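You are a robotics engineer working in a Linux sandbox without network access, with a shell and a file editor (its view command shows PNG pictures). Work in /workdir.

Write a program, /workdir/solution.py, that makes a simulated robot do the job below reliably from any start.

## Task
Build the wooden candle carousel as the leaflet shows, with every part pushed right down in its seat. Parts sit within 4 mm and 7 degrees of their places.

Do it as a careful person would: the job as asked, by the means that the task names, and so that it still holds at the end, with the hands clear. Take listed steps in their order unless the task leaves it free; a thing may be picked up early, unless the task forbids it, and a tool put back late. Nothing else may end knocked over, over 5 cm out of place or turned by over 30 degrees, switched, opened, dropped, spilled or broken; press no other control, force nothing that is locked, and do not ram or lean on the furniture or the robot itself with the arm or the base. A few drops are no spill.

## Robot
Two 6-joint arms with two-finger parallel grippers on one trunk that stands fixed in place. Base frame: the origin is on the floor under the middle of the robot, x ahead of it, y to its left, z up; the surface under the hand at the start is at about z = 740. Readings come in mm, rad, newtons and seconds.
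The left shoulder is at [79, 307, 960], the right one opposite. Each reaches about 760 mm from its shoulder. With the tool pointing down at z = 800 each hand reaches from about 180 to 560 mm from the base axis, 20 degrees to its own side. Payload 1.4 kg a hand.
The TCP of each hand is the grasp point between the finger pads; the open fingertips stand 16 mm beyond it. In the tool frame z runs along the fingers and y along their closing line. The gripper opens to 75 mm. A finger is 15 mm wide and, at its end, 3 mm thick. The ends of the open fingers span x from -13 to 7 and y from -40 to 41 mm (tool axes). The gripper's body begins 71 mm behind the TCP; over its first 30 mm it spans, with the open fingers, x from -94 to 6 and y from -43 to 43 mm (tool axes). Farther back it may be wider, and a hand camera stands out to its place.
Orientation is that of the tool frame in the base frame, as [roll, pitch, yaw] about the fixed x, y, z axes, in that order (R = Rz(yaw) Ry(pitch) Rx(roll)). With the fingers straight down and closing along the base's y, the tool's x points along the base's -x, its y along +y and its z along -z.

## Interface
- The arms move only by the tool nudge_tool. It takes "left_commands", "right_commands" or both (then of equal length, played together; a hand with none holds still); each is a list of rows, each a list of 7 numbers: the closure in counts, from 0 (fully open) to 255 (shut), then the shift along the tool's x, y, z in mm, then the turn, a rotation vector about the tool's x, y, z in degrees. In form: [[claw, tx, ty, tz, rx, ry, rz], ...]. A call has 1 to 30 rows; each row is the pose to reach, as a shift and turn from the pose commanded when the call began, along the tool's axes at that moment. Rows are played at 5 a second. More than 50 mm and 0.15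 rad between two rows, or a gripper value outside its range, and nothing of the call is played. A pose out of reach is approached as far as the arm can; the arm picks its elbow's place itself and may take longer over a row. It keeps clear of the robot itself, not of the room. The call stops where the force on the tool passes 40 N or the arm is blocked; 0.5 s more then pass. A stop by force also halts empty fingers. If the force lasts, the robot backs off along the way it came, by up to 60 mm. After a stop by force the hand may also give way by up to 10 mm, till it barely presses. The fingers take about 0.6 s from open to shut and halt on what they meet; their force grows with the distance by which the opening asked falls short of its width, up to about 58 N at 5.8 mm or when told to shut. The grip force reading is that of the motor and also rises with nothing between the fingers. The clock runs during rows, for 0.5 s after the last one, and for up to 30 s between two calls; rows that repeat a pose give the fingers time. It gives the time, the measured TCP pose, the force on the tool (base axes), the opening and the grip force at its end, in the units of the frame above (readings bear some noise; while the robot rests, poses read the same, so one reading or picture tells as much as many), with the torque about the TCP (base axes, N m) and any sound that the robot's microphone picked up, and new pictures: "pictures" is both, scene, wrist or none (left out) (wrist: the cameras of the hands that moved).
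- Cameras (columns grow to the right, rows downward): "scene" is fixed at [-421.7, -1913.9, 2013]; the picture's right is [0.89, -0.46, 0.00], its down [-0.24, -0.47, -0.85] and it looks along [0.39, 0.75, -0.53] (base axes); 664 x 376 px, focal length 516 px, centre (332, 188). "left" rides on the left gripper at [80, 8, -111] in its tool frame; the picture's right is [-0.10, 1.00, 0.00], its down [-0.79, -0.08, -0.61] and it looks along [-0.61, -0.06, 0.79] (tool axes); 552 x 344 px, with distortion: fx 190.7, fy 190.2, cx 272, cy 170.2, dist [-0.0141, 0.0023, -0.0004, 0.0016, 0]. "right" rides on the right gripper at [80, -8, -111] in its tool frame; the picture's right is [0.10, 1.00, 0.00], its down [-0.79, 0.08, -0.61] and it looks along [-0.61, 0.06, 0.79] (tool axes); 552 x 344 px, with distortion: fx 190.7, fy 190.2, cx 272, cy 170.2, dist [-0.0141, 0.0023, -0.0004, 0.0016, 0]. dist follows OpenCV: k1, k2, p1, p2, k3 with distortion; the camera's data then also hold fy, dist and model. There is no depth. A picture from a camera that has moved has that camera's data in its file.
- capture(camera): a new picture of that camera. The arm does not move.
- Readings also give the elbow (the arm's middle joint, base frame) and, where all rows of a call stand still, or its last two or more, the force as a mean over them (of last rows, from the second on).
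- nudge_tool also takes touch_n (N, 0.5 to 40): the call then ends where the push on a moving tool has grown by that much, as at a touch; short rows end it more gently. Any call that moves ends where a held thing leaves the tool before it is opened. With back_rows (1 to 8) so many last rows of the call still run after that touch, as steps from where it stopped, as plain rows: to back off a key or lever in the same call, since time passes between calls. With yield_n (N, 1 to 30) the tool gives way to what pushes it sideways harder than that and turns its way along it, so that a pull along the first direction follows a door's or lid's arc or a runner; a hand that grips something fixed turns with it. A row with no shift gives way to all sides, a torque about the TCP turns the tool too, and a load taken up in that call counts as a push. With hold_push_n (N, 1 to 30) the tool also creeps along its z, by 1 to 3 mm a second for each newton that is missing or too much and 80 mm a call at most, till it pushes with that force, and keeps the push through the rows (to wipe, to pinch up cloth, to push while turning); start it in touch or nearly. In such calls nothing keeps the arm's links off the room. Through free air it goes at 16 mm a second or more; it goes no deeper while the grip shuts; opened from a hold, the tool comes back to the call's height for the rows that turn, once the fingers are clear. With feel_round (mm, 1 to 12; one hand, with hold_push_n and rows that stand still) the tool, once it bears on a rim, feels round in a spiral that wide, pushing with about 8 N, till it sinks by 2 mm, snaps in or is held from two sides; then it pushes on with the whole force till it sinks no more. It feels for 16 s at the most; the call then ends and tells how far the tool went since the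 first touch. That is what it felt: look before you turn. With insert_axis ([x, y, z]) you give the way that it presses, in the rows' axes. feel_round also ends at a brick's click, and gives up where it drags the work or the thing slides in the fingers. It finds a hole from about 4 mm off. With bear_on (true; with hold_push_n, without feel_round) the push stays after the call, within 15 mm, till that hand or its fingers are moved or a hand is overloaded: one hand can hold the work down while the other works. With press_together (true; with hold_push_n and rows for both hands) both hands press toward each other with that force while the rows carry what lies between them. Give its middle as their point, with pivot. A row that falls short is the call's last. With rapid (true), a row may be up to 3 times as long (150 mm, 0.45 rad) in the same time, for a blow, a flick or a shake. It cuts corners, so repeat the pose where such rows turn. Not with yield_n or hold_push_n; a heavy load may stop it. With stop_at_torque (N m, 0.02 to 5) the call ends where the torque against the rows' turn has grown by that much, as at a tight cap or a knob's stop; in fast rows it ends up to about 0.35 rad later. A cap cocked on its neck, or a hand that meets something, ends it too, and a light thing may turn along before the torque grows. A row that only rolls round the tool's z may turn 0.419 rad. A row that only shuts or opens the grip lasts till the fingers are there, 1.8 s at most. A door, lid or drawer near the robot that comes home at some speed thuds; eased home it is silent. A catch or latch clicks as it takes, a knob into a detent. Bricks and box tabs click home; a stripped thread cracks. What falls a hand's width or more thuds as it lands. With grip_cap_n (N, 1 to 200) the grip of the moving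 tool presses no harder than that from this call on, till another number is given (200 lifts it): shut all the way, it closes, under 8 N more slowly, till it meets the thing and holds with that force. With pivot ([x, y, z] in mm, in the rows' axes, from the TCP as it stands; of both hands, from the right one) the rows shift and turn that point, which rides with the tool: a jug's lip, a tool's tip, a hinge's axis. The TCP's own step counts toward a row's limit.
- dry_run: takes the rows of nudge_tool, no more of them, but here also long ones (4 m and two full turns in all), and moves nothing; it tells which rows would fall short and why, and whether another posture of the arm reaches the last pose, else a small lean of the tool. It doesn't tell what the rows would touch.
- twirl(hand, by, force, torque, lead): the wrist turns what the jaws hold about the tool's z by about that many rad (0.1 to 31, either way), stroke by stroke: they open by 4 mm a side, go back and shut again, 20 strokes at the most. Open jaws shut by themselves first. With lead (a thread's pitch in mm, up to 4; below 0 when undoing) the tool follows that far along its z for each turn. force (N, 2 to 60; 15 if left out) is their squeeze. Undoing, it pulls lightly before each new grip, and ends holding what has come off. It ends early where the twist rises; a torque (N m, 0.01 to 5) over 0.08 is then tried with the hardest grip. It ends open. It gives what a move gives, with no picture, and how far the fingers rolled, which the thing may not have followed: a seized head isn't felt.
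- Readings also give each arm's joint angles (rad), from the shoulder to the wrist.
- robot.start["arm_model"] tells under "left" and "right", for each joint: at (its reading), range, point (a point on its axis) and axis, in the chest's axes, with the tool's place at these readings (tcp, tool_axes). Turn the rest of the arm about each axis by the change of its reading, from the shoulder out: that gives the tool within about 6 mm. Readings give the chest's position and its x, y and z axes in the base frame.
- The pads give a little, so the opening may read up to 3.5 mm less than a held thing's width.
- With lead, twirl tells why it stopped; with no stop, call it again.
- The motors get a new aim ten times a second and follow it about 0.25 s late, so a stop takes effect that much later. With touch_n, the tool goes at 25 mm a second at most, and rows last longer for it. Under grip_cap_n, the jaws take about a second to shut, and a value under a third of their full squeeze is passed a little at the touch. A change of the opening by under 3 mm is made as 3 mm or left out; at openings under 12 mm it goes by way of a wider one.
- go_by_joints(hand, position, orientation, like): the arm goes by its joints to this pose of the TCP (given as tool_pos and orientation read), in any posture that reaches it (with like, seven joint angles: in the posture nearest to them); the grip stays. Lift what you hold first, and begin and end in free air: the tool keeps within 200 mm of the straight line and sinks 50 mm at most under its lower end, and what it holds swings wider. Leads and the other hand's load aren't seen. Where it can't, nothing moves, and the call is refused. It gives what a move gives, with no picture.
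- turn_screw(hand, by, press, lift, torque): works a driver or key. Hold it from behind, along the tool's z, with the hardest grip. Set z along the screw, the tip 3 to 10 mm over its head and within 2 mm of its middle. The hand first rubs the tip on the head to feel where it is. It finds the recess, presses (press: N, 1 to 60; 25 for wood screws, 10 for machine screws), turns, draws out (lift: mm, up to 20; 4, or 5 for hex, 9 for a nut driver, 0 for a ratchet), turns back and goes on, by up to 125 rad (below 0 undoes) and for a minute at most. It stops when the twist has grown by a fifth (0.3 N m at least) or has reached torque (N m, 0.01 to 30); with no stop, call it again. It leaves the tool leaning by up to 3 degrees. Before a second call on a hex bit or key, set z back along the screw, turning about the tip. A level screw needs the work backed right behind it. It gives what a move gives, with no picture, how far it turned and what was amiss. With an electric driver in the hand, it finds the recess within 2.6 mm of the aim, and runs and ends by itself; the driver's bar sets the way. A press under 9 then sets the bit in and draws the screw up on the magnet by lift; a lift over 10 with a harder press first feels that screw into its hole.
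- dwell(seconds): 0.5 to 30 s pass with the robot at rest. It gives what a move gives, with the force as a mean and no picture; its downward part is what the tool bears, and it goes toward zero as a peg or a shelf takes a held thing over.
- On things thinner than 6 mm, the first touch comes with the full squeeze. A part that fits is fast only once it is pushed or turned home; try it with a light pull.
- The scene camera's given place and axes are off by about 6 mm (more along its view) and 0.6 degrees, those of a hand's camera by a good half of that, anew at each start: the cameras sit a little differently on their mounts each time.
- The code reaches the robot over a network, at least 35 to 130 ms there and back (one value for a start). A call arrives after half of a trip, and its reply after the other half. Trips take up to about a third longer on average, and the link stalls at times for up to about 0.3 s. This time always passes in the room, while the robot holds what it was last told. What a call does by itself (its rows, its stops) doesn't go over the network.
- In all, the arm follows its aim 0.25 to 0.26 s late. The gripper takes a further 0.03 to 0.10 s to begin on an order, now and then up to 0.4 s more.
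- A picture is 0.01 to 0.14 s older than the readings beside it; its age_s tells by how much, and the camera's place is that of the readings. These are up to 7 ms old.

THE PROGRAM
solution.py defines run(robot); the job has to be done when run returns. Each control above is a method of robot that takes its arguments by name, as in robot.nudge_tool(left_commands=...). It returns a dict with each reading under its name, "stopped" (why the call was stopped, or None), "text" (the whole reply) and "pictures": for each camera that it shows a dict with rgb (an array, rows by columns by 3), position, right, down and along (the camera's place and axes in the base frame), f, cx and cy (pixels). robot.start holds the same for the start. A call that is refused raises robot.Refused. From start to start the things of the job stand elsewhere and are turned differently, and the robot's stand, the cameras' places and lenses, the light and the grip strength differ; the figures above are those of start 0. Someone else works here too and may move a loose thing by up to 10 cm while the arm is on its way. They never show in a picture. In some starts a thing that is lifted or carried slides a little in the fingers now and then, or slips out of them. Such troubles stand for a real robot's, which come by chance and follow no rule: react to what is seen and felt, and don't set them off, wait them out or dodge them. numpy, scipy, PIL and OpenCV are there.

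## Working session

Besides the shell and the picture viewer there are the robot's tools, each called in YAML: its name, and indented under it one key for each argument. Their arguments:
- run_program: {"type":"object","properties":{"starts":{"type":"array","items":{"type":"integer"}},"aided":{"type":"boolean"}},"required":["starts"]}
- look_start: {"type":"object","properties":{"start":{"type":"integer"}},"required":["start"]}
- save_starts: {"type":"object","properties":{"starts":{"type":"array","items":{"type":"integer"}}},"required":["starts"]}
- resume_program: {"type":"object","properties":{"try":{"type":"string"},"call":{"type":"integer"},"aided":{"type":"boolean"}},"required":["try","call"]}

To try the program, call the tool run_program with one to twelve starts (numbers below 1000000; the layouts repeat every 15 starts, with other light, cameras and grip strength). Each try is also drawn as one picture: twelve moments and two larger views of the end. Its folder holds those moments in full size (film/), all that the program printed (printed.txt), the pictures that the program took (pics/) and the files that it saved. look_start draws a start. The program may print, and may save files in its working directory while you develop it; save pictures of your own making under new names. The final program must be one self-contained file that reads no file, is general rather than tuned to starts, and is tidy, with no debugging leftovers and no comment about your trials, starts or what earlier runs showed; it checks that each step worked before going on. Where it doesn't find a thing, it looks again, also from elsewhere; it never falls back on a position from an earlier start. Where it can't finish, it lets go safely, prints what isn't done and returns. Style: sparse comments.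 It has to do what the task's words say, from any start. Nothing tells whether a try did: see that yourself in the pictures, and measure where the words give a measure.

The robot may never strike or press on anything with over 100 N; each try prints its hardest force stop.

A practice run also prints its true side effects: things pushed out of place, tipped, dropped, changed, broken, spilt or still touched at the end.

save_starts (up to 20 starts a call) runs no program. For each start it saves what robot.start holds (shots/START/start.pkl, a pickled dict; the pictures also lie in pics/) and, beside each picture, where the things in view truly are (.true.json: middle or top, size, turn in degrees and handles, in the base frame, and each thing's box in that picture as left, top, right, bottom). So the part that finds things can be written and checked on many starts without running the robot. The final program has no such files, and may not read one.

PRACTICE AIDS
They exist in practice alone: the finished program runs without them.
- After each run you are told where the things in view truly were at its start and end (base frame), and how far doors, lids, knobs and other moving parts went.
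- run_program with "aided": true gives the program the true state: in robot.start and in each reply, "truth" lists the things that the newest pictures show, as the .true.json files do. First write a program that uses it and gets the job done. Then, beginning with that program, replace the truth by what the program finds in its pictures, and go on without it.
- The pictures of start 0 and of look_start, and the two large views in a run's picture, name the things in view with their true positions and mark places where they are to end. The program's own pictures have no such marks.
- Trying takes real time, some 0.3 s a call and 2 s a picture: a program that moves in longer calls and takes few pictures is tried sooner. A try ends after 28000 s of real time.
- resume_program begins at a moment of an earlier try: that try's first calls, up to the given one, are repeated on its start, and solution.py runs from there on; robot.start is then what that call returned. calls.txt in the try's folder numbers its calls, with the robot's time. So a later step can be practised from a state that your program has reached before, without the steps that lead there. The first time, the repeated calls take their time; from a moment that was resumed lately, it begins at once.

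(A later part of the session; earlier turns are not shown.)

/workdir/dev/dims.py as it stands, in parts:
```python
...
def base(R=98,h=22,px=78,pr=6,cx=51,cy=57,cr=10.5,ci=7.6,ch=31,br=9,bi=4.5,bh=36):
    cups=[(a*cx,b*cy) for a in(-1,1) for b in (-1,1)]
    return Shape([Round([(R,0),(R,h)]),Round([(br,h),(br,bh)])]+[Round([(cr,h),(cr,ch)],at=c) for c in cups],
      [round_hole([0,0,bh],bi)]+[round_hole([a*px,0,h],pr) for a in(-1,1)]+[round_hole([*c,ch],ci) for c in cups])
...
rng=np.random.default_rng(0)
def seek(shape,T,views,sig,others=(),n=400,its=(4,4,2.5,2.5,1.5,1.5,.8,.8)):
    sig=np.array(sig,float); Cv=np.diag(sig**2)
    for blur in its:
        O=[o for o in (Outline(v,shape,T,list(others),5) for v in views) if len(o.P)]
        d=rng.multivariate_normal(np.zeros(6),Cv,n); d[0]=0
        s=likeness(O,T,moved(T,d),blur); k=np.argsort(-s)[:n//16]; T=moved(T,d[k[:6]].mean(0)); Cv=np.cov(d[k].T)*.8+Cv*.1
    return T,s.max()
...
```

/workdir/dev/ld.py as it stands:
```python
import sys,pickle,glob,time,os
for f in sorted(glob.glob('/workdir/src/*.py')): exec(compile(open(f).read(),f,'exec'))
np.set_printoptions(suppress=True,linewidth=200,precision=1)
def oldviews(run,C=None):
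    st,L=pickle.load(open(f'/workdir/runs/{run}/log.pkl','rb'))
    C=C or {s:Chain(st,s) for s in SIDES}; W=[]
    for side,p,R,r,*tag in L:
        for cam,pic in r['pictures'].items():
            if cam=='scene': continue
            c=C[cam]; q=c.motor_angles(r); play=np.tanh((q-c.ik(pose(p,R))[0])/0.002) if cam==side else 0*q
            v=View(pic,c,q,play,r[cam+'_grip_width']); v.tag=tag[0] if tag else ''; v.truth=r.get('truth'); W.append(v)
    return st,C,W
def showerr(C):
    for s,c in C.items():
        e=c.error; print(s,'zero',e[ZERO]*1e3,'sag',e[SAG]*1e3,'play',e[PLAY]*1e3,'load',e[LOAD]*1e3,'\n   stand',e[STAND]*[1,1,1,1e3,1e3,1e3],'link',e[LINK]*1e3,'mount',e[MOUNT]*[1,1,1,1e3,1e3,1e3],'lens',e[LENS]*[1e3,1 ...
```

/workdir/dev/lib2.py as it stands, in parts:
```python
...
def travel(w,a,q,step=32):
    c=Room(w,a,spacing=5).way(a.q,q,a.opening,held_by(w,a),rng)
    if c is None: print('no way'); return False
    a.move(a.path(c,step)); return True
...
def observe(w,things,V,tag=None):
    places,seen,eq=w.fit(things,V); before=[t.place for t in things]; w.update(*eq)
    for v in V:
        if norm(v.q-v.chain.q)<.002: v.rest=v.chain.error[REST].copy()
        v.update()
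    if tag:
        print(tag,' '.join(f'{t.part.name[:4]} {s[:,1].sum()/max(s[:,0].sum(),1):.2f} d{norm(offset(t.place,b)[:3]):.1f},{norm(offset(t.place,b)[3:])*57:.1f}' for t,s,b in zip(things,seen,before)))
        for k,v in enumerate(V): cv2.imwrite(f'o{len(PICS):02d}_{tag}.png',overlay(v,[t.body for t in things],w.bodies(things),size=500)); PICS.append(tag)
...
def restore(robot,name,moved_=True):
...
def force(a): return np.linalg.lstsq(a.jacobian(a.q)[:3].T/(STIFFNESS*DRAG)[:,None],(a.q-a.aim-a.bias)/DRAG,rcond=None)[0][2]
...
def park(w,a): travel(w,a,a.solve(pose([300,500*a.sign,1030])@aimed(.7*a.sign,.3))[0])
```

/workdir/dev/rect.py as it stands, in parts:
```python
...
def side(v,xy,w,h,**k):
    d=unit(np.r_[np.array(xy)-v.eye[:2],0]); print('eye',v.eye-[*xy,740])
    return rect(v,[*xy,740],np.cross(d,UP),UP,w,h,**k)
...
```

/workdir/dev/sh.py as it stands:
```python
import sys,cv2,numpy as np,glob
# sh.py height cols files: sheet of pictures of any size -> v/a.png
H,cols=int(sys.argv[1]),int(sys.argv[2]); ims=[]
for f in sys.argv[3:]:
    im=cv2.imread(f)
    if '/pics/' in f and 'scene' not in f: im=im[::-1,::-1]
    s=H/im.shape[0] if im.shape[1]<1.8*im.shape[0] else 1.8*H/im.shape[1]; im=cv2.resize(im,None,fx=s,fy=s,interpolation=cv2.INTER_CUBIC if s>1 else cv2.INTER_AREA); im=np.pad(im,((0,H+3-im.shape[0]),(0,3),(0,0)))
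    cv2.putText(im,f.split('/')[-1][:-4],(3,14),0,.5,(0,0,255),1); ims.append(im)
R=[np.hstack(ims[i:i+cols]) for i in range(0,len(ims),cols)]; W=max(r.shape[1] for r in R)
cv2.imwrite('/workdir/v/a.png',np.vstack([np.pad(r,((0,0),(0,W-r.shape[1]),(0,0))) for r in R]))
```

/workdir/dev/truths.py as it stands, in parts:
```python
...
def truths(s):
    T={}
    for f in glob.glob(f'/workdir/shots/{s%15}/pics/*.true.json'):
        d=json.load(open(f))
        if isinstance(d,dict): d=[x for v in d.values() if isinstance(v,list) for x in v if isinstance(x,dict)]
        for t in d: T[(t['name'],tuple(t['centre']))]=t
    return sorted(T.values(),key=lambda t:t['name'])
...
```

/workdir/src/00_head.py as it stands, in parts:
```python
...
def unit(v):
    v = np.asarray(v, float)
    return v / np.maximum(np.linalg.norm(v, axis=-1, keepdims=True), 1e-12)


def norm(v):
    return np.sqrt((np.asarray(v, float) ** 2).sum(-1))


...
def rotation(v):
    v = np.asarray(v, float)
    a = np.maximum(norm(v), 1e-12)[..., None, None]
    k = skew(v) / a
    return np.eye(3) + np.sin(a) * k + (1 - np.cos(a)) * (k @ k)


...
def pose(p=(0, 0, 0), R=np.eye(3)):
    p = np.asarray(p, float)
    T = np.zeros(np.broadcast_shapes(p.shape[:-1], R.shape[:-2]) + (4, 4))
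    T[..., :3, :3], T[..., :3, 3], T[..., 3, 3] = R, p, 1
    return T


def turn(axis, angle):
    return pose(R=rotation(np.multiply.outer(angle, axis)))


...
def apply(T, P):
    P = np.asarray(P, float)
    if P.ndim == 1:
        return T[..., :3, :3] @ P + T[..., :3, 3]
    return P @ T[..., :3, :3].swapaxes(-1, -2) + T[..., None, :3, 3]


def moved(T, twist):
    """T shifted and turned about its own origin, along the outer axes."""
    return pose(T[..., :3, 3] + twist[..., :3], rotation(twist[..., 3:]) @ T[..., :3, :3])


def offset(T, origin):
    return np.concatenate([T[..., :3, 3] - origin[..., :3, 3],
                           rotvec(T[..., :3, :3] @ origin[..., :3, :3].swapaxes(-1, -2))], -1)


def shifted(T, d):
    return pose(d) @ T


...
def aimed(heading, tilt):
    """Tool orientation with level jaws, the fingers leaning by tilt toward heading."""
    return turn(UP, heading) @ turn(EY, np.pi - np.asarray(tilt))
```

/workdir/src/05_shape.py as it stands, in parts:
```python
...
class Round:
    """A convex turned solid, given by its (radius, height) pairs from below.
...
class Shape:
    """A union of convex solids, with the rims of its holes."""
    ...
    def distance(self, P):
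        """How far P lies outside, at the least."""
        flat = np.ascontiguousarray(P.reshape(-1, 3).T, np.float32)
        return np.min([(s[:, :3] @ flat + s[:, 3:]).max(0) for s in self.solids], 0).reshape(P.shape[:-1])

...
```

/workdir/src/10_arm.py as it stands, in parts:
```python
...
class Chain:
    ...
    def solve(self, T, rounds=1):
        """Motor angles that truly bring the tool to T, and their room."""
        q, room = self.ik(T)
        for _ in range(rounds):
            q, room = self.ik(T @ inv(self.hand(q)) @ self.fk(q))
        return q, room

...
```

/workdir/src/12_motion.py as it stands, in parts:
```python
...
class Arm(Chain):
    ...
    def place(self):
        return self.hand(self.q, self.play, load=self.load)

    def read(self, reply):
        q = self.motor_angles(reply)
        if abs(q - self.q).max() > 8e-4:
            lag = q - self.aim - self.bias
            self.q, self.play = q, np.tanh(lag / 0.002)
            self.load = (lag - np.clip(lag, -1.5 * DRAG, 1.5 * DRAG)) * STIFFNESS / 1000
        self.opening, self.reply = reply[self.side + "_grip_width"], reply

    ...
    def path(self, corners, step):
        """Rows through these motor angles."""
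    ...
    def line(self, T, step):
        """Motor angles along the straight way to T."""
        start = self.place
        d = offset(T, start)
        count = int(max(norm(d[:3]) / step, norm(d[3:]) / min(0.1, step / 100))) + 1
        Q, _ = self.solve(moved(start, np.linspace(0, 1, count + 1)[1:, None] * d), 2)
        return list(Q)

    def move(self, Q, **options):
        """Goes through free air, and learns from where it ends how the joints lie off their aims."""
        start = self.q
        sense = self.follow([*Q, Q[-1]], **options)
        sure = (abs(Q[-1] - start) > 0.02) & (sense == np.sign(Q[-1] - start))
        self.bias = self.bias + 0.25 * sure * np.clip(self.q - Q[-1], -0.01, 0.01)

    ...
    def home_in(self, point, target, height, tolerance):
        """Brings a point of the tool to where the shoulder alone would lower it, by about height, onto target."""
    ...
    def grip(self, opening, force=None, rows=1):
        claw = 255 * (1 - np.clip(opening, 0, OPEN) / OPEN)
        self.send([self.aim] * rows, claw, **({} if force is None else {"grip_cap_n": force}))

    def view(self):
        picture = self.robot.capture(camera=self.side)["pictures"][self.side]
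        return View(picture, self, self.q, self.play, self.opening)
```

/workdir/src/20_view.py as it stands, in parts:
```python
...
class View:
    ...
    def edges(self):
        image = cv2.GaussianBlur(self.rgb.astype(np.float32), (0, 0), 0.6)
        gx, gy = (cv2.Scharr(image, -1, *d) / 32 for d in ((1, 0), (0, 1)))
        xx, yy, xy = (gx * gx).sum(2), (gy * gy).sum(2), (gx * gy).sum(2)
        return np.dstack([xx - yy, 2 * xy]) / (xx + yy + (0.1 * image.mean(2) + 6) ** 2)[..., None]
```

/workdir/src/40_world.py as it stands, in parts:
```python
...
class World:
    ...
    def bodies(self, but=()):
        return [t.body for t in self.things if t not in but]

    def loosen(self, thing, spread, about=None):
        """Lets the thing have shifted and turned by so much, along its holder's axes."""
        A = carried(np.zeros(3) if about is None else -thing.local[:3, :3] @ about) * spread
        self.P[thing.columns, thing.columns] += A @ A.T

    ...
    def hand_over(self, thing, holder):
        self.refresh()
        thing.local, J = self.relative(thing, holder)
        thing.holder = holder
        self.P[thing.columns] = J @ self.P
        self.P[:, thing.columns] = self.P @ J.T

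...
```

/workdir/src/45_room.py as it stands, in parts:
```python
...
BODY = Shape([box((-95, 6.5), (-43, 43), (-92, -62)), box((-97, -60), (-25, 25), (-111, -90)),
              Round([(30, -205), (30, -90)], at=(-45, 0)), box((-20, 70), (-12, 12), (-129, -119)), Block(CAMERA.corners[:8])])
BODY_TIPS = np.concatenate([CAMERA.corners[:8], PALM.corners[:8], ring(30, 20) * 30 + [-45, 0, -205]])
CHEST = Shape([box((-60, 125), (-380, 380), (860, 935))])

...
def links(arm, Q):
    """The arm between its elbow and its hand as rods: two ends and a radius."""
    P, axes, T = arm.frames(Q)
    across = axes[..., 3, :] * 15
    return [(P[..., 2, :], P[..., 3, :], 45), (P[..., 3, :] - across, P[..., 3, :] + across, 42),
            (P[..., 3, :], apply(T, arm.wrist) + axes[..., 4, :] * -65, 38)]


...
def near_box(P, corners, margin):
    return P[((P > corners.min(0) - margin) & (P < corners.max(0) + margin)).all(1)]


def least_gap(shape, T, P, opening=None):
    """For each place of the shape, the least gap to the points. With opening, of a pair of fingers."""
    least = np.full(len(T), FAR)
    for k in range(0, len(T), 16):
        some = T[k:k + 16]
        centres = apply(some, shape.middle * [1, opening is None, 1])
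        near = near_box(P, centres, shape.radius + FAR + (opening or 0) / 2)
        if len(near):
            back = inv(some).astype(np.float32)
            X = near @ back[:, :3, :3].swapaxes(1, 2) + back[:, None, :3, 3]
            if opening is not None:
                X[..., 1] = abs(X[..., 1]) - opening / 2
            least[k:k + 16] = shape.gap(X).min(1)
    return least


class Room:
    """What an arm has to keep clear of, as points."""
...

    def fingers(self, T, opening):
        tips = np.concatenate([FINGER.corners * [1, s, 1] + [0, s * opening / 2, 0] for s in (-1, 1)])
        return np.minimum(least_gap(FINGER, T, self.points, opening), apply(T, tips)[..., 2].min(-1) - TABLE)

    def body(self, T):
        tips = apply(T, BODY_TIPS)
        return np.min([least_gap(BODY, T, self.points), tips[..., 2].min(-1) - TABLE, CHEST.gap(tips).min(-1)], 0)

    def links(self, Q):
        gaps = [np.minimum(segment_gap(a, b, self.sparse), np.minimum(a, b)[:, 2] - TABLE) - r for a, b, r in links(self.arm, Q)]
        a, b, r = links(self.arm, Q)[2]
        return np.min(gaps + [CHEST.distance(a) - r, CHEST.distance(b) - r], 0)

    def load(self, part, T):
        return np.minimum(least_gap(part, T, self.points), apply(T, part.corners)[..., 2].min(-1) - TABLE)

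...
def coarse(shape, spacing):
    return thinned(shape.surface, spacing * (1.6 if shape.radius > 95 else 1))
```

```bash
cd /workdir && export OMP_NUM_THREADS=1 OPENBLAS_NUM_THREADS=1
python3 - <<'EOF'
s=open('/workdir/src/45_room.py').read()
s=s.replace("CHEST = Shape([box((-60, 125), (-380, 380), (860, 935))])","CHEST = Shape([box((-60, 160), (-440, 440), (700, 872)), box((-60, 30), (-70, 70), (872, 1400))]\n              + [Round([(58, 872), (58, 990), (30, 1025)], at=(60, y)) for y in (-300, 300)])")
s=s.replace("CHEST.gap(tips).min(-1)","CHEST.distance(tips).min(-1)")
open('/workdir/src/45_room.py','w').write(s)
EOF
cat > solution.py <<'EOF'
exec(open('/workdir/dev/lib2.py').read())
def run(robot):
    w=restore(robot,'/workdir/v/w7.pkl',False); L,R=w.arms; base=w.all(BASE)[0]; park(w,L)
    t=base; c=apply(base.place,[0,0,29]); pad=pose([-1,0,-10]); angle=80*DEG; h=-25*DEG
    T=pose(c)@aimed(h,.45)@pad; R.grip(40); travel(w,R,R.solve(T@pose([0,0,-35]),2)[0]); observe(w,[base],[R.view()],'pre'); c=apply(base.place,[0,0,29]); T=pose(c)@aimed(h,.45)@pad
    R.move(R.line(T,10)); R.home_in(np.zeros(3),T[:3,3],0,.6); R.grip(0,45,6); print(R.opening); w.hand_over(base,R)
    R.move(R.line(shifted(R.place,UP*12),5)); w.loosen(base,[1,1,1,.03,.03,.02],[0,0,29]); observe(w,[base],[R.view()],'lift'); print(base.place, force(R))
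    Ts=pose(c+UP*12)@aimed(h+np.linspace(0,angle,20),.45)@pad; Ts=shifted(Ts,np.linspace(0,1,20)[:,None]*[-20,60,0]*np.array([1,0,0])); Q,room=R.solve(Ts,2); print(room.min()); R.move(list(Q))
    w.loosen(base,[1,1,1,.03,.03,.02],[0,0,29]); observe(w,[base],[R.view()],'turned'); print(base.place)
    R.move(R.line(shifted(Ts[-1],-UP*12),3)); R.grip(40,None,3); w.hand_over(base,None); R.move(R.line(R.place@pose([0,0,-40]),12)); w.loosen(base,[2,2,2,.03,.03,.03]); observe(w,[base],[R.view()],'down'); print(base.place,np.arctan2(base.place[1,0],base.place[0,0])/DEG)
EOF
python3 dev/fake.py 7 | tail -3
```

```text
 [   0.    -0.     1.   729.7]
 [   0.     0.     0.     1. ]] -7.6022131253023915
ok, time 32.400000000000006
```

run_program:
  starts: [7]
  aided: true

```text
start 7: the program ran to its end; ended at 25 s after 17 calls; force stops 0; side effects: none; picture: runs/025_start7/film.png
truly, at the start (base frame, mm): carousel base middle [430.0, -208.0, 758.0], turned -89.0 degrees; spindle middle [458.0, 68.0, 839.0], turned -90.0 degrees; white turntable middle [654.0, 151.0, 753.0], turned 98.0 degrees; green tree middle [354.0, 194.0, 771.0], turned 179.0 degrees; green tree middle [578.0, -67.0, 771.0], turned -8.0 degrees; green tree middle [327.0, 109.0, 771.0], turned -100.0 degrees; turned pillar middle [460.0, 120.0, 825.0], turned -90.0 degrees; turned pillar middle [460.0, 16.0, 825.0], turned -90.0 degrees; crossbar middle [635.0, -221.0, 747.0], turned -100.0 degrees; red hub middle [539.0, 188.0, 759.0], turned 141.0 degrees; vane middle [335.0, -369.0, 747.0], turned 8.0 degrees; vane middle [504.0, -386.0, 747.0], turned -141.0 degrees; vane middle [321.0, -527.0, 747.0], turned 138.0 degrees; vane middle [599.0, -469.0, 747.0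], turned 59.0 degrees; vane middle [507.0, -656.0, 751.0], turned -16.0 degrees; vane middle [497.0, -554.0, 751.0], turned -81.0 degrees
truly, at the end (base frame, mm): carousel base middle [486.0, -209.0, 758.0], turned -89.0 degrees; spindle middle [458.0, 68.0, 839.0], turned -90.0 degrees; white turntable middle [654.0, 151.0, 753.0], turned 98.0 degrees; green tree middle [354.0, 194.0, 771.0], turned 179.0 degrees; green tree middle [578.0, -67.0, 771.0], turned -8.0 degrees; green tree middle [327.0, 109.0, 771.0], turned -100.0 degrees; turned pillar middle [460.0, 120.0, 825.0], turned -90.0 degrees; turned pillar middle [460.0, 16.0, 825.0], turned -90.0 degrees; crossbar middle [635.0, -221.0, 747.0], turned -100.0 degrees; red hub middle [539.0, 188.0, 759.0], turned 141.0 degrees; vane middle [335.0, -369.0, 747.0], turned 8.0 degrees; vane middle [504.0, -386.0, 747.0], turned -141.0 degrees; vane middle [321.0, -527.0, 747.0], turned 138.0 degrees; vane middle [599.0, -469.0, 747.0], turned 59.0 degrees; vane middle [507.0, -656.0, 751.0], turned -16.0 degrees; red candle middle [460.0, 172.0, 778.0], turned -90.0 degrees
pre base 0.05 d0.1,0.0
0.0
lift base 0.07 d2.6,1.4
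[[   0.     1.    -0.   443. ]
 [  -1.     0.     0.  -201. ]
 [   0.     0.     1.   752.9]
 [   0.     0.     0.     1. ]] -4.640461025594027
0.7635012160039296
turned base 0.04 d1.9,1.2
[[   1.     0.1   -0.   422.5]
 [  -0.1    1.    -0.  -195.7]
 [   0.     0.     1.   754. ]
 [   0.     0.     0.     1. ]]
down base 0.05 d2.1,2.1
[[   1.     0.2    0.   421.8]
 [  -0.2    1.     0.  -196.8]
 [  -0.    -0.     1.   743.9]
 [   0.     0.     0.     1. ]] -9.399315859683268
```

```bash
cd /workdir && python3 dev/sh.py 260 4 $(ls runs/025_start7/film/* | head -8) runs/025_start7/o0*.png
```

```text
(no output)
```

View /workdir/v/a.png

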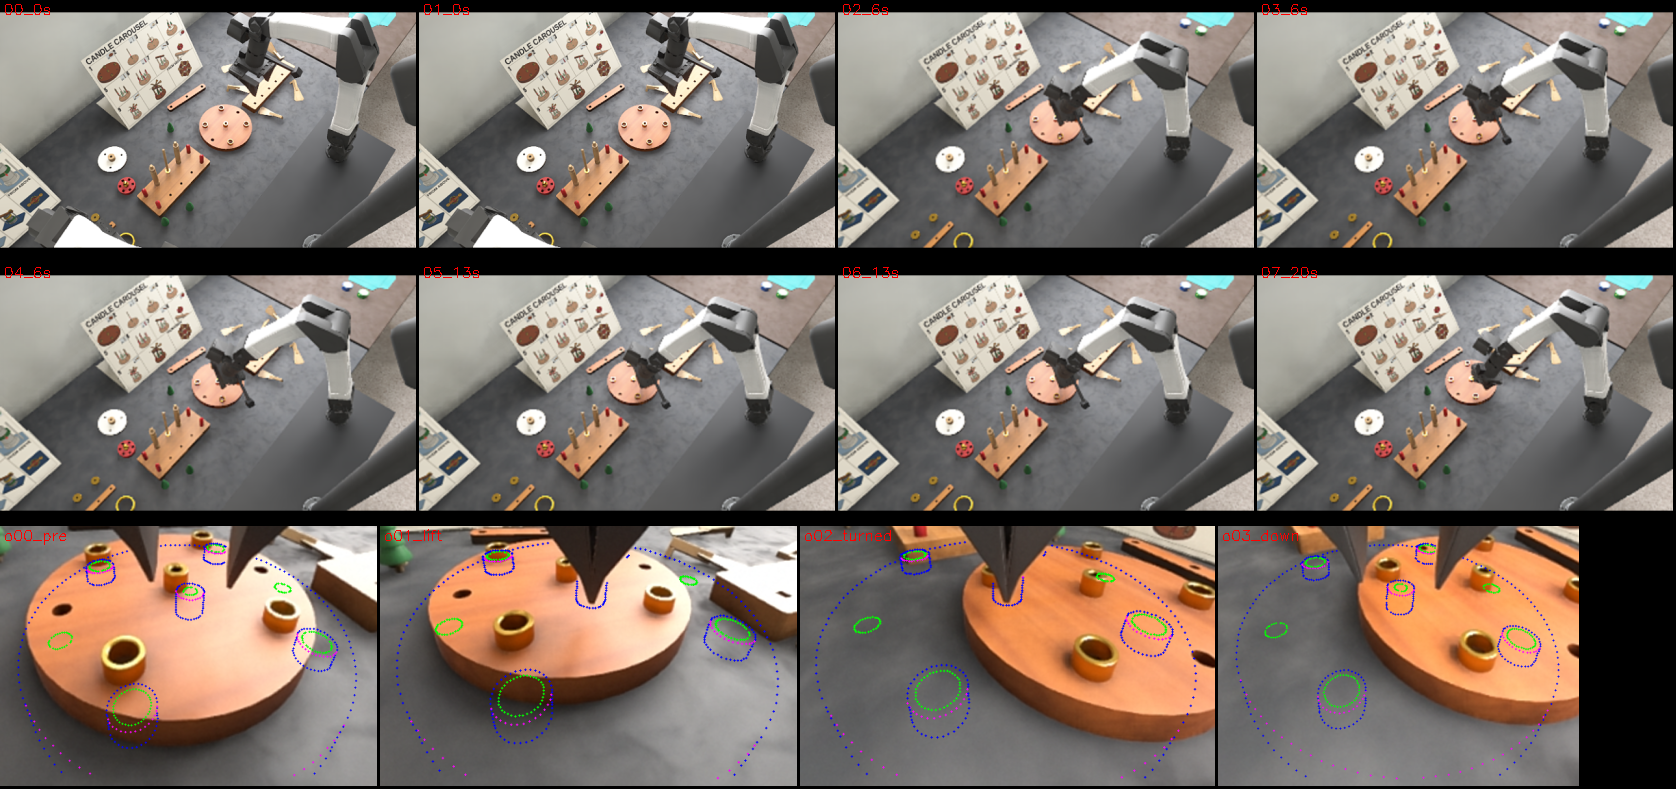

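```bash
cd /workdir && export OMP_NUM_THREADS=1 OPENBLAS_NUM_THREADS=1 && cat >> dev/lib2.py <<'EOF'
def score(w,t,V):
    s=w.fit([t],V)[1]; return s[...,1].sum()/max(s[...,0].sum(),1)
def refind(w,t,V,sig=(40,40,0,0,0,.3),floor=.25):
    if score(w,t,V)>floor: return
    best=max((seek(t.part,moved(t.place,rng.normal(size=6)*sig*(k>0)*.7),V,np.array(sig)*.6,w.bodies([t]),its=(8,8,4,4,2.5,1.5,.8)) for k in range(6)),key=lambda x:x[1])
    print('refound',t.part.name,offset(best[0],t.place)*[1,1,1,57,57,57],round(best[1],2)); w.put(t,best[0] if t.holder is None else inv(t.holder.place)@best[0],np.array(sig)*.1+[0,0,.3,.002,.002,0],t.holder)
EOF
sed -i "s/observe(w,\[base\],\[R.view()\],'pre'); c=/V=[R.view()]; refind(w,base,V); observe(w,[base],V,'pre'); c=/; s/R.move(R.line(T,10)); R.home_in/R.move(R.line(T@pose([0,0,-35]),20)); observe(w,[base],[R.view()],'pre2'); c=apply(base.place,[0,0,29]); T=pose(c)@aimed(h,.45)@pad; R.move(R.line(T,10)); R.home_in/; s/\[-20,60,0\]/[-70,60,0]/; s/print(base.place, force(R))/print(force(R))/; s/'turned'); print(base.place)/'turned')/; s/print(base.place,np/print(base.place[:3,3],np/" solution.py; python3 dev/fake.py 7 | tail -3
```

```text
down base 0.06 d3.5,1.8
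[ 413.8 -192.5  727.1] 12.218967846566155
ok, time 35.2
```

run_program:
  starts: [7]
  aided: true

```text
start 7: the program ran to its end; ended at 22 s after 16 calls; force stops 0; side effects: wj mill foot is still touched; picture: runs/026_start7/film.png
truly, at the start (base frame, mm): carousel base middle [430.0, -208.0, 758.0], turned -89.0 degrees; spindle middle [458.0, 68.0, 839.0], turned -90.0 degrees; white turntable middle [654.0, 151.0, 753.0], turned 98.0 degrees; green tree middle [354.0, 194.0, 771.0], turned 179.0 degrees; green tree middle [578.0, -67.0, 771.0], turned -8.0 degrees; green tree middle [327.0, 109.0, 771.0], turned -100.0 degrees; turned pillar middle [460.0, 120.0, 825.0], turned -90.0 degrees; turned pillar middle [460.0, 16.0, 825.0], turned -90.0 degrees; crossbar middle [635.0, -221.0, 747.0], turned -100.0 degrees; red hub middle [539.0, 188.0, 759.0], turned 141.0 degrees; vane middle [335.0, -369.0, 747.0], turned 8.0 degrees; vane middle [504.0, -386.0, 747.0], turned -141.0 degrees; vane middle [321.0, -527.0, 747.0], turned 138.0 degrees; vane middle [599.0, -469.0, 747.0], turned 59.0 degrees; vane middle [507.0, -656.0, 751.0], turned -16.0 degrees; vane middle [497.0, -554.0, 751.0], turned -81.0 degrees
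truly, at the end (base frame, mm): carousel base middle [350.0, -210.0, 758.0], turned -15.0 degrees; spindle middle [458.0, 68.0, 839.0], turned -90.0 degrees; white turntable middle [654.0, 151.0, 753.0], turned 98.0 degrees; green tree middle [354.0, 194.0, 771.0], turned 179.0 degrees; green tree middle [578.0, -67.0, 771.0], turned -8.0 degrees; green tree middle [327.0, 109.0, 771.0], turned -100.0 degrees; turned pillar middle [460.0, 120.0, 825.0], turned -90.0 degrees; turned pillar middle [460.0, 16.0, 825.0], turned -90.0 degrees; crossbar middle [635.0, -221.0, 747.0], turned -100.0 degrees; red hub middle [539.0, 188.0, 759.0], turned 141.0 degrees; vane middle [335.0, -369.0, 747.0], turned 8.0 degrees; vane middle [504.0, -386.0, 747.0], turned -141.0 degrees; vane middle [321.0, -527.0, 747.0], turned 138.0 degrees; vane middle [599.0, -469.0, 747.0], turned 59.0 degrees; vane middle [507.0, -656.0, 751.0], turned -16.0 degrees; vane middle [497.0, -554.0, 751.0], turned -81.0 degrees
pre base 0.53 d0.1,0.0
pre2 base 0.58 d0.0,0.0
16.8
lift base 0.37 d1.1,1.8
-6.797243210800848
0.7650597015973608
turned base 0.59 d0.5,1.9
SHORT right [  4.1 -10.5   0.7  51.7  11.6   4.9]
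```

```bash
cd /workdir && export OMP_NUM_THREADS=1 OPENBLAS_NUM_THREADS=1 && cat > dev/maps.py <<'EOF'
import sys,numpy as np,cv2
sys.path.insert(0,'/workdir/dev'); from truths import truths
S=.25; ims=[]
col={'carousel base':(60,110,200),'crossbar':(0,60,140),'green tree':(0,160,0),'red hub':(0,0,255),'white turntable':(255,255,255),'spindle':(0,255,255),'turned pillar':(0,200,200),'vane':(150,220,250),'red candle':(120,0,255)}
for n in range(15):
    im=np.full((200,370,3),90,np.uint8); P=lambda x,y:(int((720-y)*S),int((830-x)*S))
    for y in(-300,300):
        for r in (480,640): cv2.circle(im,P(60,y),int(r*S),(125,125,125),1)
    for t in truths(n):
        c=t['centre']; a=np.radians(t['yaw']); k=col.get(t['name'],(255,0,0)); d=np.array([np.cos(a),np.sin(a)])
        if t['name'] in('vane','crossbar'):
            h=t['size'][0]/2; k=k if t['tilt']<50 else (255,150,0); k=(0,255,0) if t['name']=='vane' and t['tilt']<10 else (255,0,255) if t['name']=='vane' and not(30<t['tilt']<34 or 84<t['tilt']<88) else k
            cv2.line(im,P(*(c[:2]-h*d)),P(*(c[:2]+h*d)),k,5 if t['name']=='crossbar' else 2)
            if t['name']=='vane': cv2.circle(im,P(*(c[:2]+.7*h*d)),4,k,-1)
        else:
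            cv2.circle(im,P(*c[:2]),max(int(t['size'][0]/2*S),2),k,-1)
            if 'base' in t['name']: cv2.line(im,P(*(c[:2]-78*d)),P(*(c[:2]+78*d)),(0,0,0),1)
    cv2.putText(im,str(n),(3,15),0,.5,(0,255,255),1); ims.append(np.pad(im,((0,2),(0,2),(0,0))))
ims.append(0*ims[0]); cv2.imwrite('v/a.png',np.vstack([np.hstack(ims[i:i+4]) for i in range(0,16,4)]))
EOF
python3 dev/maps.py
```

```text
(no output)
```

View /workdir/v/a.png

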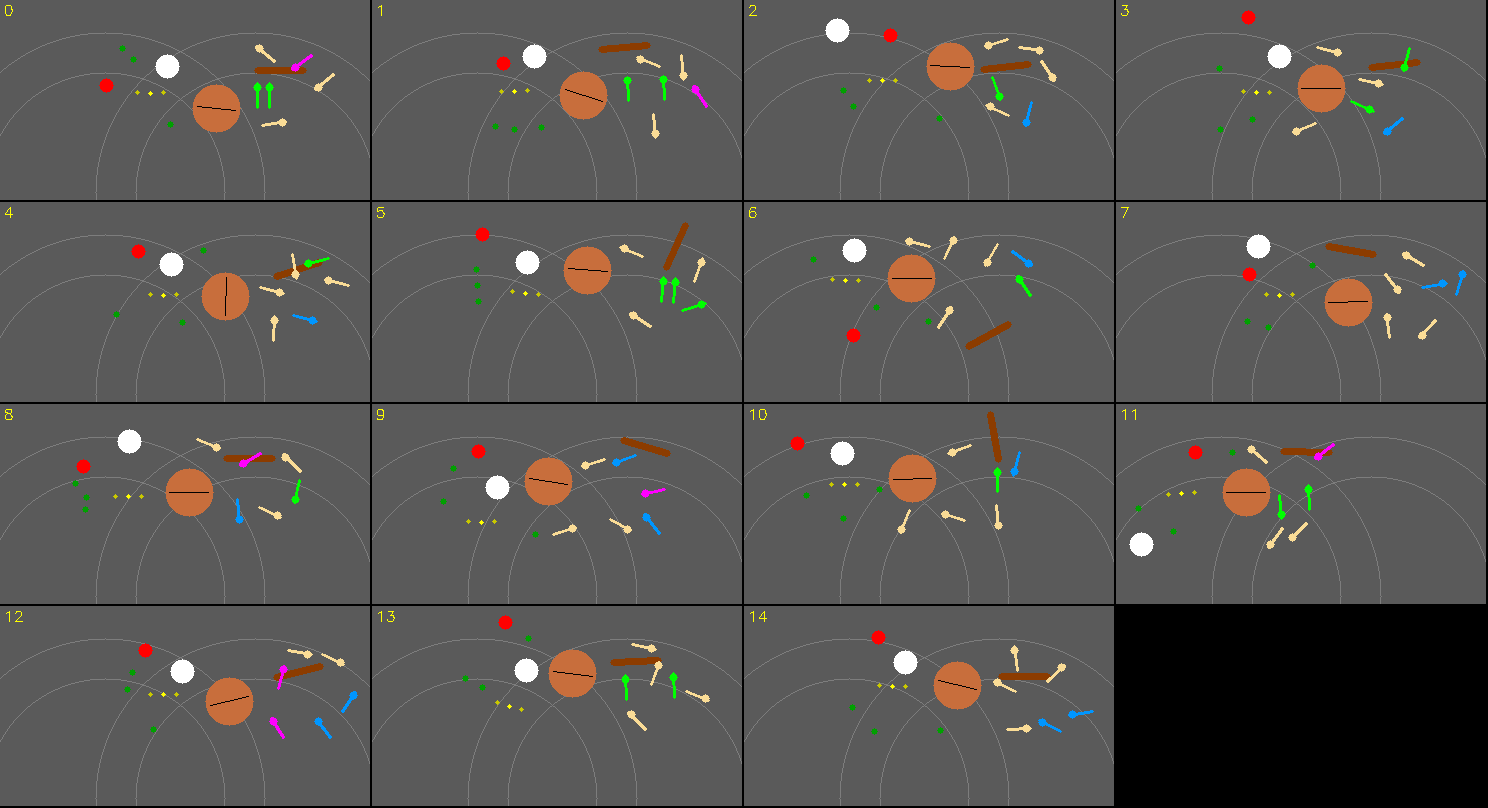

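```bash
cd /workdir && export OMP_NUM_THREADS=1 OPENBLAS_NUM_THREADS=1 && cat > src/50_grasps.py <<'EOF'

# ---------------------------------------------------------------- grasps

def pinches(centres, closings, depths, cost=0.0):
    """Tool poses from all around, with the pads at these depths on the centres; and their costs."""
    y = unit(np.reshape(closings, (-1, 3)))
    z = unit(np.cross(y, np.where(abs(y[:, 2:]) > 0.9, EX, UP)))
    frames = pose(R=np.stack([np.cross(y, z), y, z], -1))[:, None] @ turn(EY, np.arange(0, 360, 7.5) * DEG)
    G = np.array([pose(c) @ frames @ pose([(8 - d) / 6, 0, -d]) for d in depths for c in centres]).reshape(len(depths), -1, 4, 4)
    return G.reshape(-1, 4, 4), np.repeat(cost + 0.012 * np.maximum(np.array(depths) - 4, 0) ** 2, G.shape[1])


def around(axis, first, degrees):
    return rotation(np.multiply.outer(np.array(degrees) * DEG, axis)) @ first


def about(axis, first, rolls, yaws):
    """Closing directions near both senses of first, turned about axis and toward it."""
    near = np.concatenate([around(axis, first * np.cos(a * DEG) + axis * np.sin(a * DEG), rolls) for a in yaws])
    return np.r_[near, -near]


def rod(heights, depths, cost=0.0):
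    return pinches(np.outer(heights, UP), around(UP, EY, range(0, 360, 15)), depths, cost)


def askew(heights, depths):
    return pinches(np.outer(heights, UP), about(UP, EY, range(0, 180, 20), (-14, 14)), depths, 1.5)


def along_x(xs, z):
    return [(x, 0, z) for x in xs]


def joined(*families):
    return tuple(np.concatenate(c) for c in zip(*families))


@functools.cache
def grasps(part, exact):
    """The grasps that are fit for seating the part, or all that will carry it."""
    if not exact:
        return joined(grasps(part, True), *{
            CROSSBAR: lambda: [pinches(along_x((-58, -30, 30, 58), 7), about(EX, EY, (-20, -10, 0, 10, 20), (-12, 0, 12)),
                                       (7, 9, 11, 13), 1)],
            VANE: lambda: [pinches(along_x((10, 20), 6.35), about(EX, EY, range(0, 180, 15), (-15, 0, 15)), (4, 9, 12), 1),
                           pinches(along_x((60,), 7.35), about(EX, BLADE[:3, 1], (0,), (-10, 0, 10)), (12, 14), 3),
                           pinches(along_x((60, 76), 7.35), about(EX, BLADE[:3, 2], (0,), (0,)), (4, 10), 2)],
            HUB: lambda: [rod([33.4], (4, 10), 1), askew([33.4], (4, 10)), rod([7.5], (9, 12), 1)],
            TREE: lambda: [askew([28.5], (6, 11))],
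            PILLAR: lambda: [askew([75], (6, 11))],
            CANDLE: lambda: [askew([35], (6, 11))],
            SPINDLE: lambda: [askew([90], (9, 13))],
        }.get(part, list)())
    return joined(*{
        BASE: lambda: [rod([29], (9, 11))],
        SPINDLE: lambda: [rod([110, 130, 150], (0, 12))],
        TURNTABLE: lambda: [rod([19, 22], (8, 11))],
        TREE: lambda: [rod([29.5], (5, 9)), rod([44.5], (5, 9), 0.7)],
        PILLAR: lambda: [rod([62, 78, 94], (0, 10))],
        CANDLE: lambda: [rod([38, 46, 54], (2, 10))],
        CROSSBAR: lambda: [pinches(along_x((-58, -46, -34, -22, 22, 34, 46, 58), 8), [EY, -EY], (8, 10, 12))],
        HUB: lambda: [rod([22, 24], (10, 12))],
        VANE: lambda: [pinches(along_x((4, 10), 8), [EY, -EY], (8, 10, 12)), pinches(along_x((17,), 7), [EY, -EY], (6, 10), 0.6)],
    }[part]())


def squeeze(part, G):
    """Centres the jaws on the part. Gives the grasps, their widths and whether the pads bear well."""
    points = np.r_[part.surface, part.edges[:, :3]].astype(np.float32)
    reach = np.zeros((len(G), 2, 2))
    for k in range(0, len(G), 64):
        back = inv(G[k:k + 64]).astype(np.float32)
        near = near_box(points, G[k:k + 64, :3, 3], 60)
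        x, y, z = np.moveaxis(near @ back[:, :3, :3].swapaxes(1, 2) + back[:, None, :3, 3], -1, 0)
        outside = np.max([x - 6.5, z - 16, (np.minimum(-5 + 0.57 * (z - 16), -13 + 0.95 * (z - 2)) - x) * 0.8], 0)
        for m, on_pad in enumerate(((outside < -2) & (z > -18), outside < 1.2)):
            reach[k:k + 64, m] = np.stack([np.where(on_pad, s * y, -99).max(1) for s in (1, -1)], -1)
    return (G @ pose(np.outer(reach[:, 0] @ [0.5, -0.5], EY)), reach[:, 0].sum(1),
            ((reach[:, 1] - reach[:, 0]).max(1) < 1.8) & (reach[:, 0].sum(1) > 2) & (reach[:, 0].sum(1) < OPEN - 10))


BACK = pose([0, 0, -35])
FINGERTIPS = np.array([(x, y, z) for x, z in ((6.5, 16), (-5, 16), (-13, 2), (-32, -18)) for y in (-1, 1)])


def opening_for(width):
    return np.minimum(width + 18, OPEN)


def penalty(x, least, ample):
    return np.where(x < least, np.inf, 2 * (np.maximum(ample - x, 0) / (ample - least)) ** 2)


def stretch(arm, T, least):
    """What it costs the arm to reach T, were there nothing but the table."""
    cost = np.full(T.shape[:-2], np.inf)
    lowest = (T[..., 2, :3] @ BODY_TIPS.T).min(-1) + T[..., 2, 3]
    k = (lowest > TABLE + 5) & (norm(T[..., :2, 3] - arm.points[0, :2]) < 790) & (T[..., 2, 2] < 0.3)
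    k[k] = arm.ik(T[k])[1] > -0.12
    q, slack = arm.solve(T[k])
    cost[k] = penalty(slack, least, 0.3) + 0.5 * (q[:, 4] - np.pi / 2) ** 2 + 0.15 * q[:, 5] ** 2
    return cost


def crowding(room, T, opening, others=()):
    """What it costs to come to T between the things in the room, and to go on to the other poses."""
    cost = penalty(room.fingertips(T, opening), 1, 1.01)
    for poses in (T, T @ BACK, *others):
        k = np.isfinite(cost)
        q, slack = room.arm.solve(poses[k])
        cost[k] = np.max([cost[k], penalty(slack, 0.02, 0.021), penalty(room.fingers(poses[k], opening[k], False), 1, 6)
                          + penalty(np.minimum(room.body(poses[k]), room.links(q)), 5, 20)], 0)
    return cost


def cheapest(cost, count, rng, scatter=1.0):
    k = np.nonzero(np.isfinite(cost))[0]
    return k[np.argsort(cost[k] + scatter * rng.normal(size=len(k)))[:count]]


def holds(room, part, place, exact, rng, extra=None, count=900):
    """The grasps with which the arm can take the part from this place: poses, widths and costs."""
    G, cost = grasps(part, exact)
    T = place @ G
    cost = cost + stretch(room.arm, T, 0.03) + (0 if extra is None else extra(G))
    cost[room.fingertips(T, np.full(len(T), 20)) < 0.5] = np.inf
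    k = np.sort(cheapest(cost, 2 * count, rng, 1.5))
    G, width, good = squeeze(part, G[k])
    own = least_gap(BODY, G, coarse(part, 5)) > 6
    for depth in (0, -12, -24):
        own &= least_gap(FINGER, G @ pose([0, 0, depth]), coarse(part, 2.5), opening_for(width)) > 2.5
    cost = np.where(good & own, cost[k], np.inf)
    k = cheapest(cost, count, rng, 1.5)
    G, width = G[k], width[k]
    cost = cost[k] + crowding(room.around(place[:3, 3], 380), place @ G, opening_for(width))
    k = np.isfinite(cost)
    return G[k], width[k], cost[k]
EOF
python3 - <<'EOF'
s=open('/workdir/src/45_room.py').read()
s=s.replace('''        near = near_box(P, centres, shape.radius + FAR + (opening or 0) / 2)
''','''        half = 0 if opening is None else np.broadcast_to(opening, len(T))[k:k + 16, None] / 2
        near = near_box(P, centres, shape.radius + FAR + np.max(half))
''').replace("abs(X[..., 1]) - opening / 2","abs(X[..., 1]) - half")
a=s.index("    def fingers(self"); b=s.index("    def body(self")
s=s[:a]+'''    def fingertips(self, T, opening):
        """How high the fingers stay over the table."""
        return (T[:, 2, 3] + (T[:, 2, :3] @ (FINGERTIPS * [1, 0, 1]).T).min(-1) - abs(T[:, 2, 1]) * (opening / 2 + 3) - TABLE)

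    def fingers(self, T, opening, table=True):
        return np.minimum(least_gap(FINGER, T, self.points, opening), self.fingertips(T, opening) if table else FAR)

'''+s[b:]
s=s.replace("CHEST = ","FINGERTIPS = np.array([(6.5, 0, 16), (-5, 0, 16), (-13, 0, 2), (-32, 0, -18)])\nCHEST = ").replace("(FINGERTIPS * [1, 0, 1]).T","FINGERTIPS.T").replace("return (T[:, 2, 3] + (T[:, 2, :3] @ FINGERTIPS.T).min(-1) - abs(T[:, 2, 1]) * (opening / 2 + 3) - TABLE)","return T[:, 2, 3] + (T[:, 2, :3] @ FINGERTIPS.T).min(-1) - abs(T[:, 2, 1]) * (opening / 2 + 3) - TABLE")
open('/workdir/src/45_room.py','w').write(s)
s=open('/workdir/src/50_grasps.py').read()
s=s.replace("FINGERTIPS = np.array([(x, y, z) for x, z in ((6.5, 16), (-5, 16), (-13, 2), (-32, -18)) for y in (-1, 1)])\n","")
open('/workdir/src/50_grasps.py','w').write(s)
EOF
cat > dev/t_holds.py <<'EOF'
exec(open('/workdir/dev/lib2.py').read())
class R_: pass
rb=R_(); rb.start=pickle.load(open('shots/7/start.pkl','rb')); w=restore(rb,'runs/021_start7/w2.pkl')
for t in w.things:
    if t.part in (BOARD,RACK,BASE): continue
    out=[]
    for a in w.arms:
        for exact in (True,False):
            t0=time.time(); G,W,c=holds(Room(w,a,but=[t]),t.part,t.place,exact,rng)
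            out.append(f'{a.side[0]}{"E" if exact else "L"} {len(G):3d} '+(f'c{c.min():.1f} w{W[c.argmin()]:.0f} t{np.arccos(-(t.place@G[c.argmin()])[2,2])/DEG:.0f}' if len(G) else '')+f' {time.time()-t0:.1f}s')
    print(t.part.name,t.place[:3,3].round(),len(grasps(t.part,False)[0]),' | '.join(out))
EOF
python3 dev/t_holds.py
```

```text
turntable [ 441. -199.  785.] 4608 lE   0  0.3s | lL   0  0.3s | rE   1 c3.5 w24 t60 1.4s | rL   1 c3.5 w24 t60 1.3s
hub [542. 199. 741.] 12672 lE 145 c0.5 w18 t8 0.7s | lL 404 c0.5 w18 t8 2.0s | rE   0  0.1s | rL   0  0.1s
crossbar [ 647. -208.  740.] 25344 lE   0  0.1s | lL   0  0.1s | rE   0  0.1s | rL   0  0.1s
spindle [ 442. -200.  745.] 10368 lE  38 c0.3 w8 t67 0.9s | lL  38 c0.3 w8 t67 1.1s | rE 656 c0.0 w8 t53 2.7s | rL 646 c0.0 w8 t53 2.8s
pillar [ 449. -116.  745.] 10368 lE 312 c0.0 w17 t46 2.0s | lL 360 c0.0 w17 t46 2.3s | rE 508 c0.0 w18 t3 3.1s | rL 515 c0.0 w18 t3 3.3s
pillar [ 447. -278.  747.] 10368 lE   0  0.4s | lL   0  0.4s | rE 496 c0.0 w18 t1 2.9s | rL 490 c0.0 w18 t1 3.1s
candle [403. 180. 744.] 10368 lE 689 c0.0 w14 t8 3.2s | lL 627 c0.0 w14 t0 2.7s | rE 225 c0.0 w14 t37 0.9s | rL 301 c0.0 w14 t37 1.4s
candle [463. 181. 744.] 10368 lE 665 c0.0 w14 t15 3.1s | lL 615 c0.0 w14 t15 2.8s | rE 114 c0.0 w14 t45 0.6s | rL 139 c0.0 w14 t45 0.8s
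candle [ 388. -250.  760.] 10368 lE   0  0.5s | lL   0  0.7s | rE 377 c0.0 w14 t45 2.9s | rL 346 c0.0 w14 t45 2.5s
candle [468. -27. 744.] 10368 lE 634 c0.0 w14 t22 3.4s | lL 631 c0.0 w14 t22 3.6s | rE 548 c0.0 w14 t15 3.2s | rL 511 c0.0 w14 t15 3.4s
tree [ 451. -166.  786.] 8064 lE   0  0.7s | lL   1 c4.9 w21 t75 0.7s | rE  15 c1.2 w15 t67 2.1s | rL  13 c1.2 w15 t67 2.0s
tree [ 464. -224.  786.] 8064 lE   0  0.3s | lL   0  0.4s | rE  21 c2.2 w15 t1 2.3s | rL  18 c2.2 w15 t1 2.1s
tree [ 408. -207.  787.] 8064 lE   3 c1.9 w15 t82 0.5s | lL   5 c1.9 w15 t82 0.6s | rE 211 c0.1 w21 t52 2.2s | rL 208 c0.1 w21 t52 2.4s
vane [ 308. -371.  754.] 22464 lE   0  0.1s | lL   0  0.1s | rE   7 c1.3 w9 t31 0.2s | rL 190 c1.0 w20 t5 1.4s
vane [ 551. -349.  754.] 22464 lE   0  0.1s | lL   0  0.1s | rE   7 c3.4 w9 t50 0.1s | rL 210 c1.1 w15 t12 1.0s
vane [ 372. -549.  754.] 22464 lE   0  0.1s | lL   0  0.1s | rE  60 c0.3 w9 t29 0.2s | rL 424 c0.3 w9 t29 1.0s
vane [ 597. -496.  754.] 22464 lE   0  0.1s | lL   0  0.1s | rE 129 c0.5 w9 t30 0.4s | rL 366 c0.5 w9 t30 1.2s
vane [ 487. -639.  745.] 22464 lE   0  0.1s | lL   0  0.1s | rE   0  0.1s | rL   4 c1.9 w16 t31 0.1s
vane [ 506. -504.  745.] 22464 lE   0  0.1s | lL   0  0.1s | rE   0  0.1s | rL  20 c1.8 w16 t16 0.2s
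```

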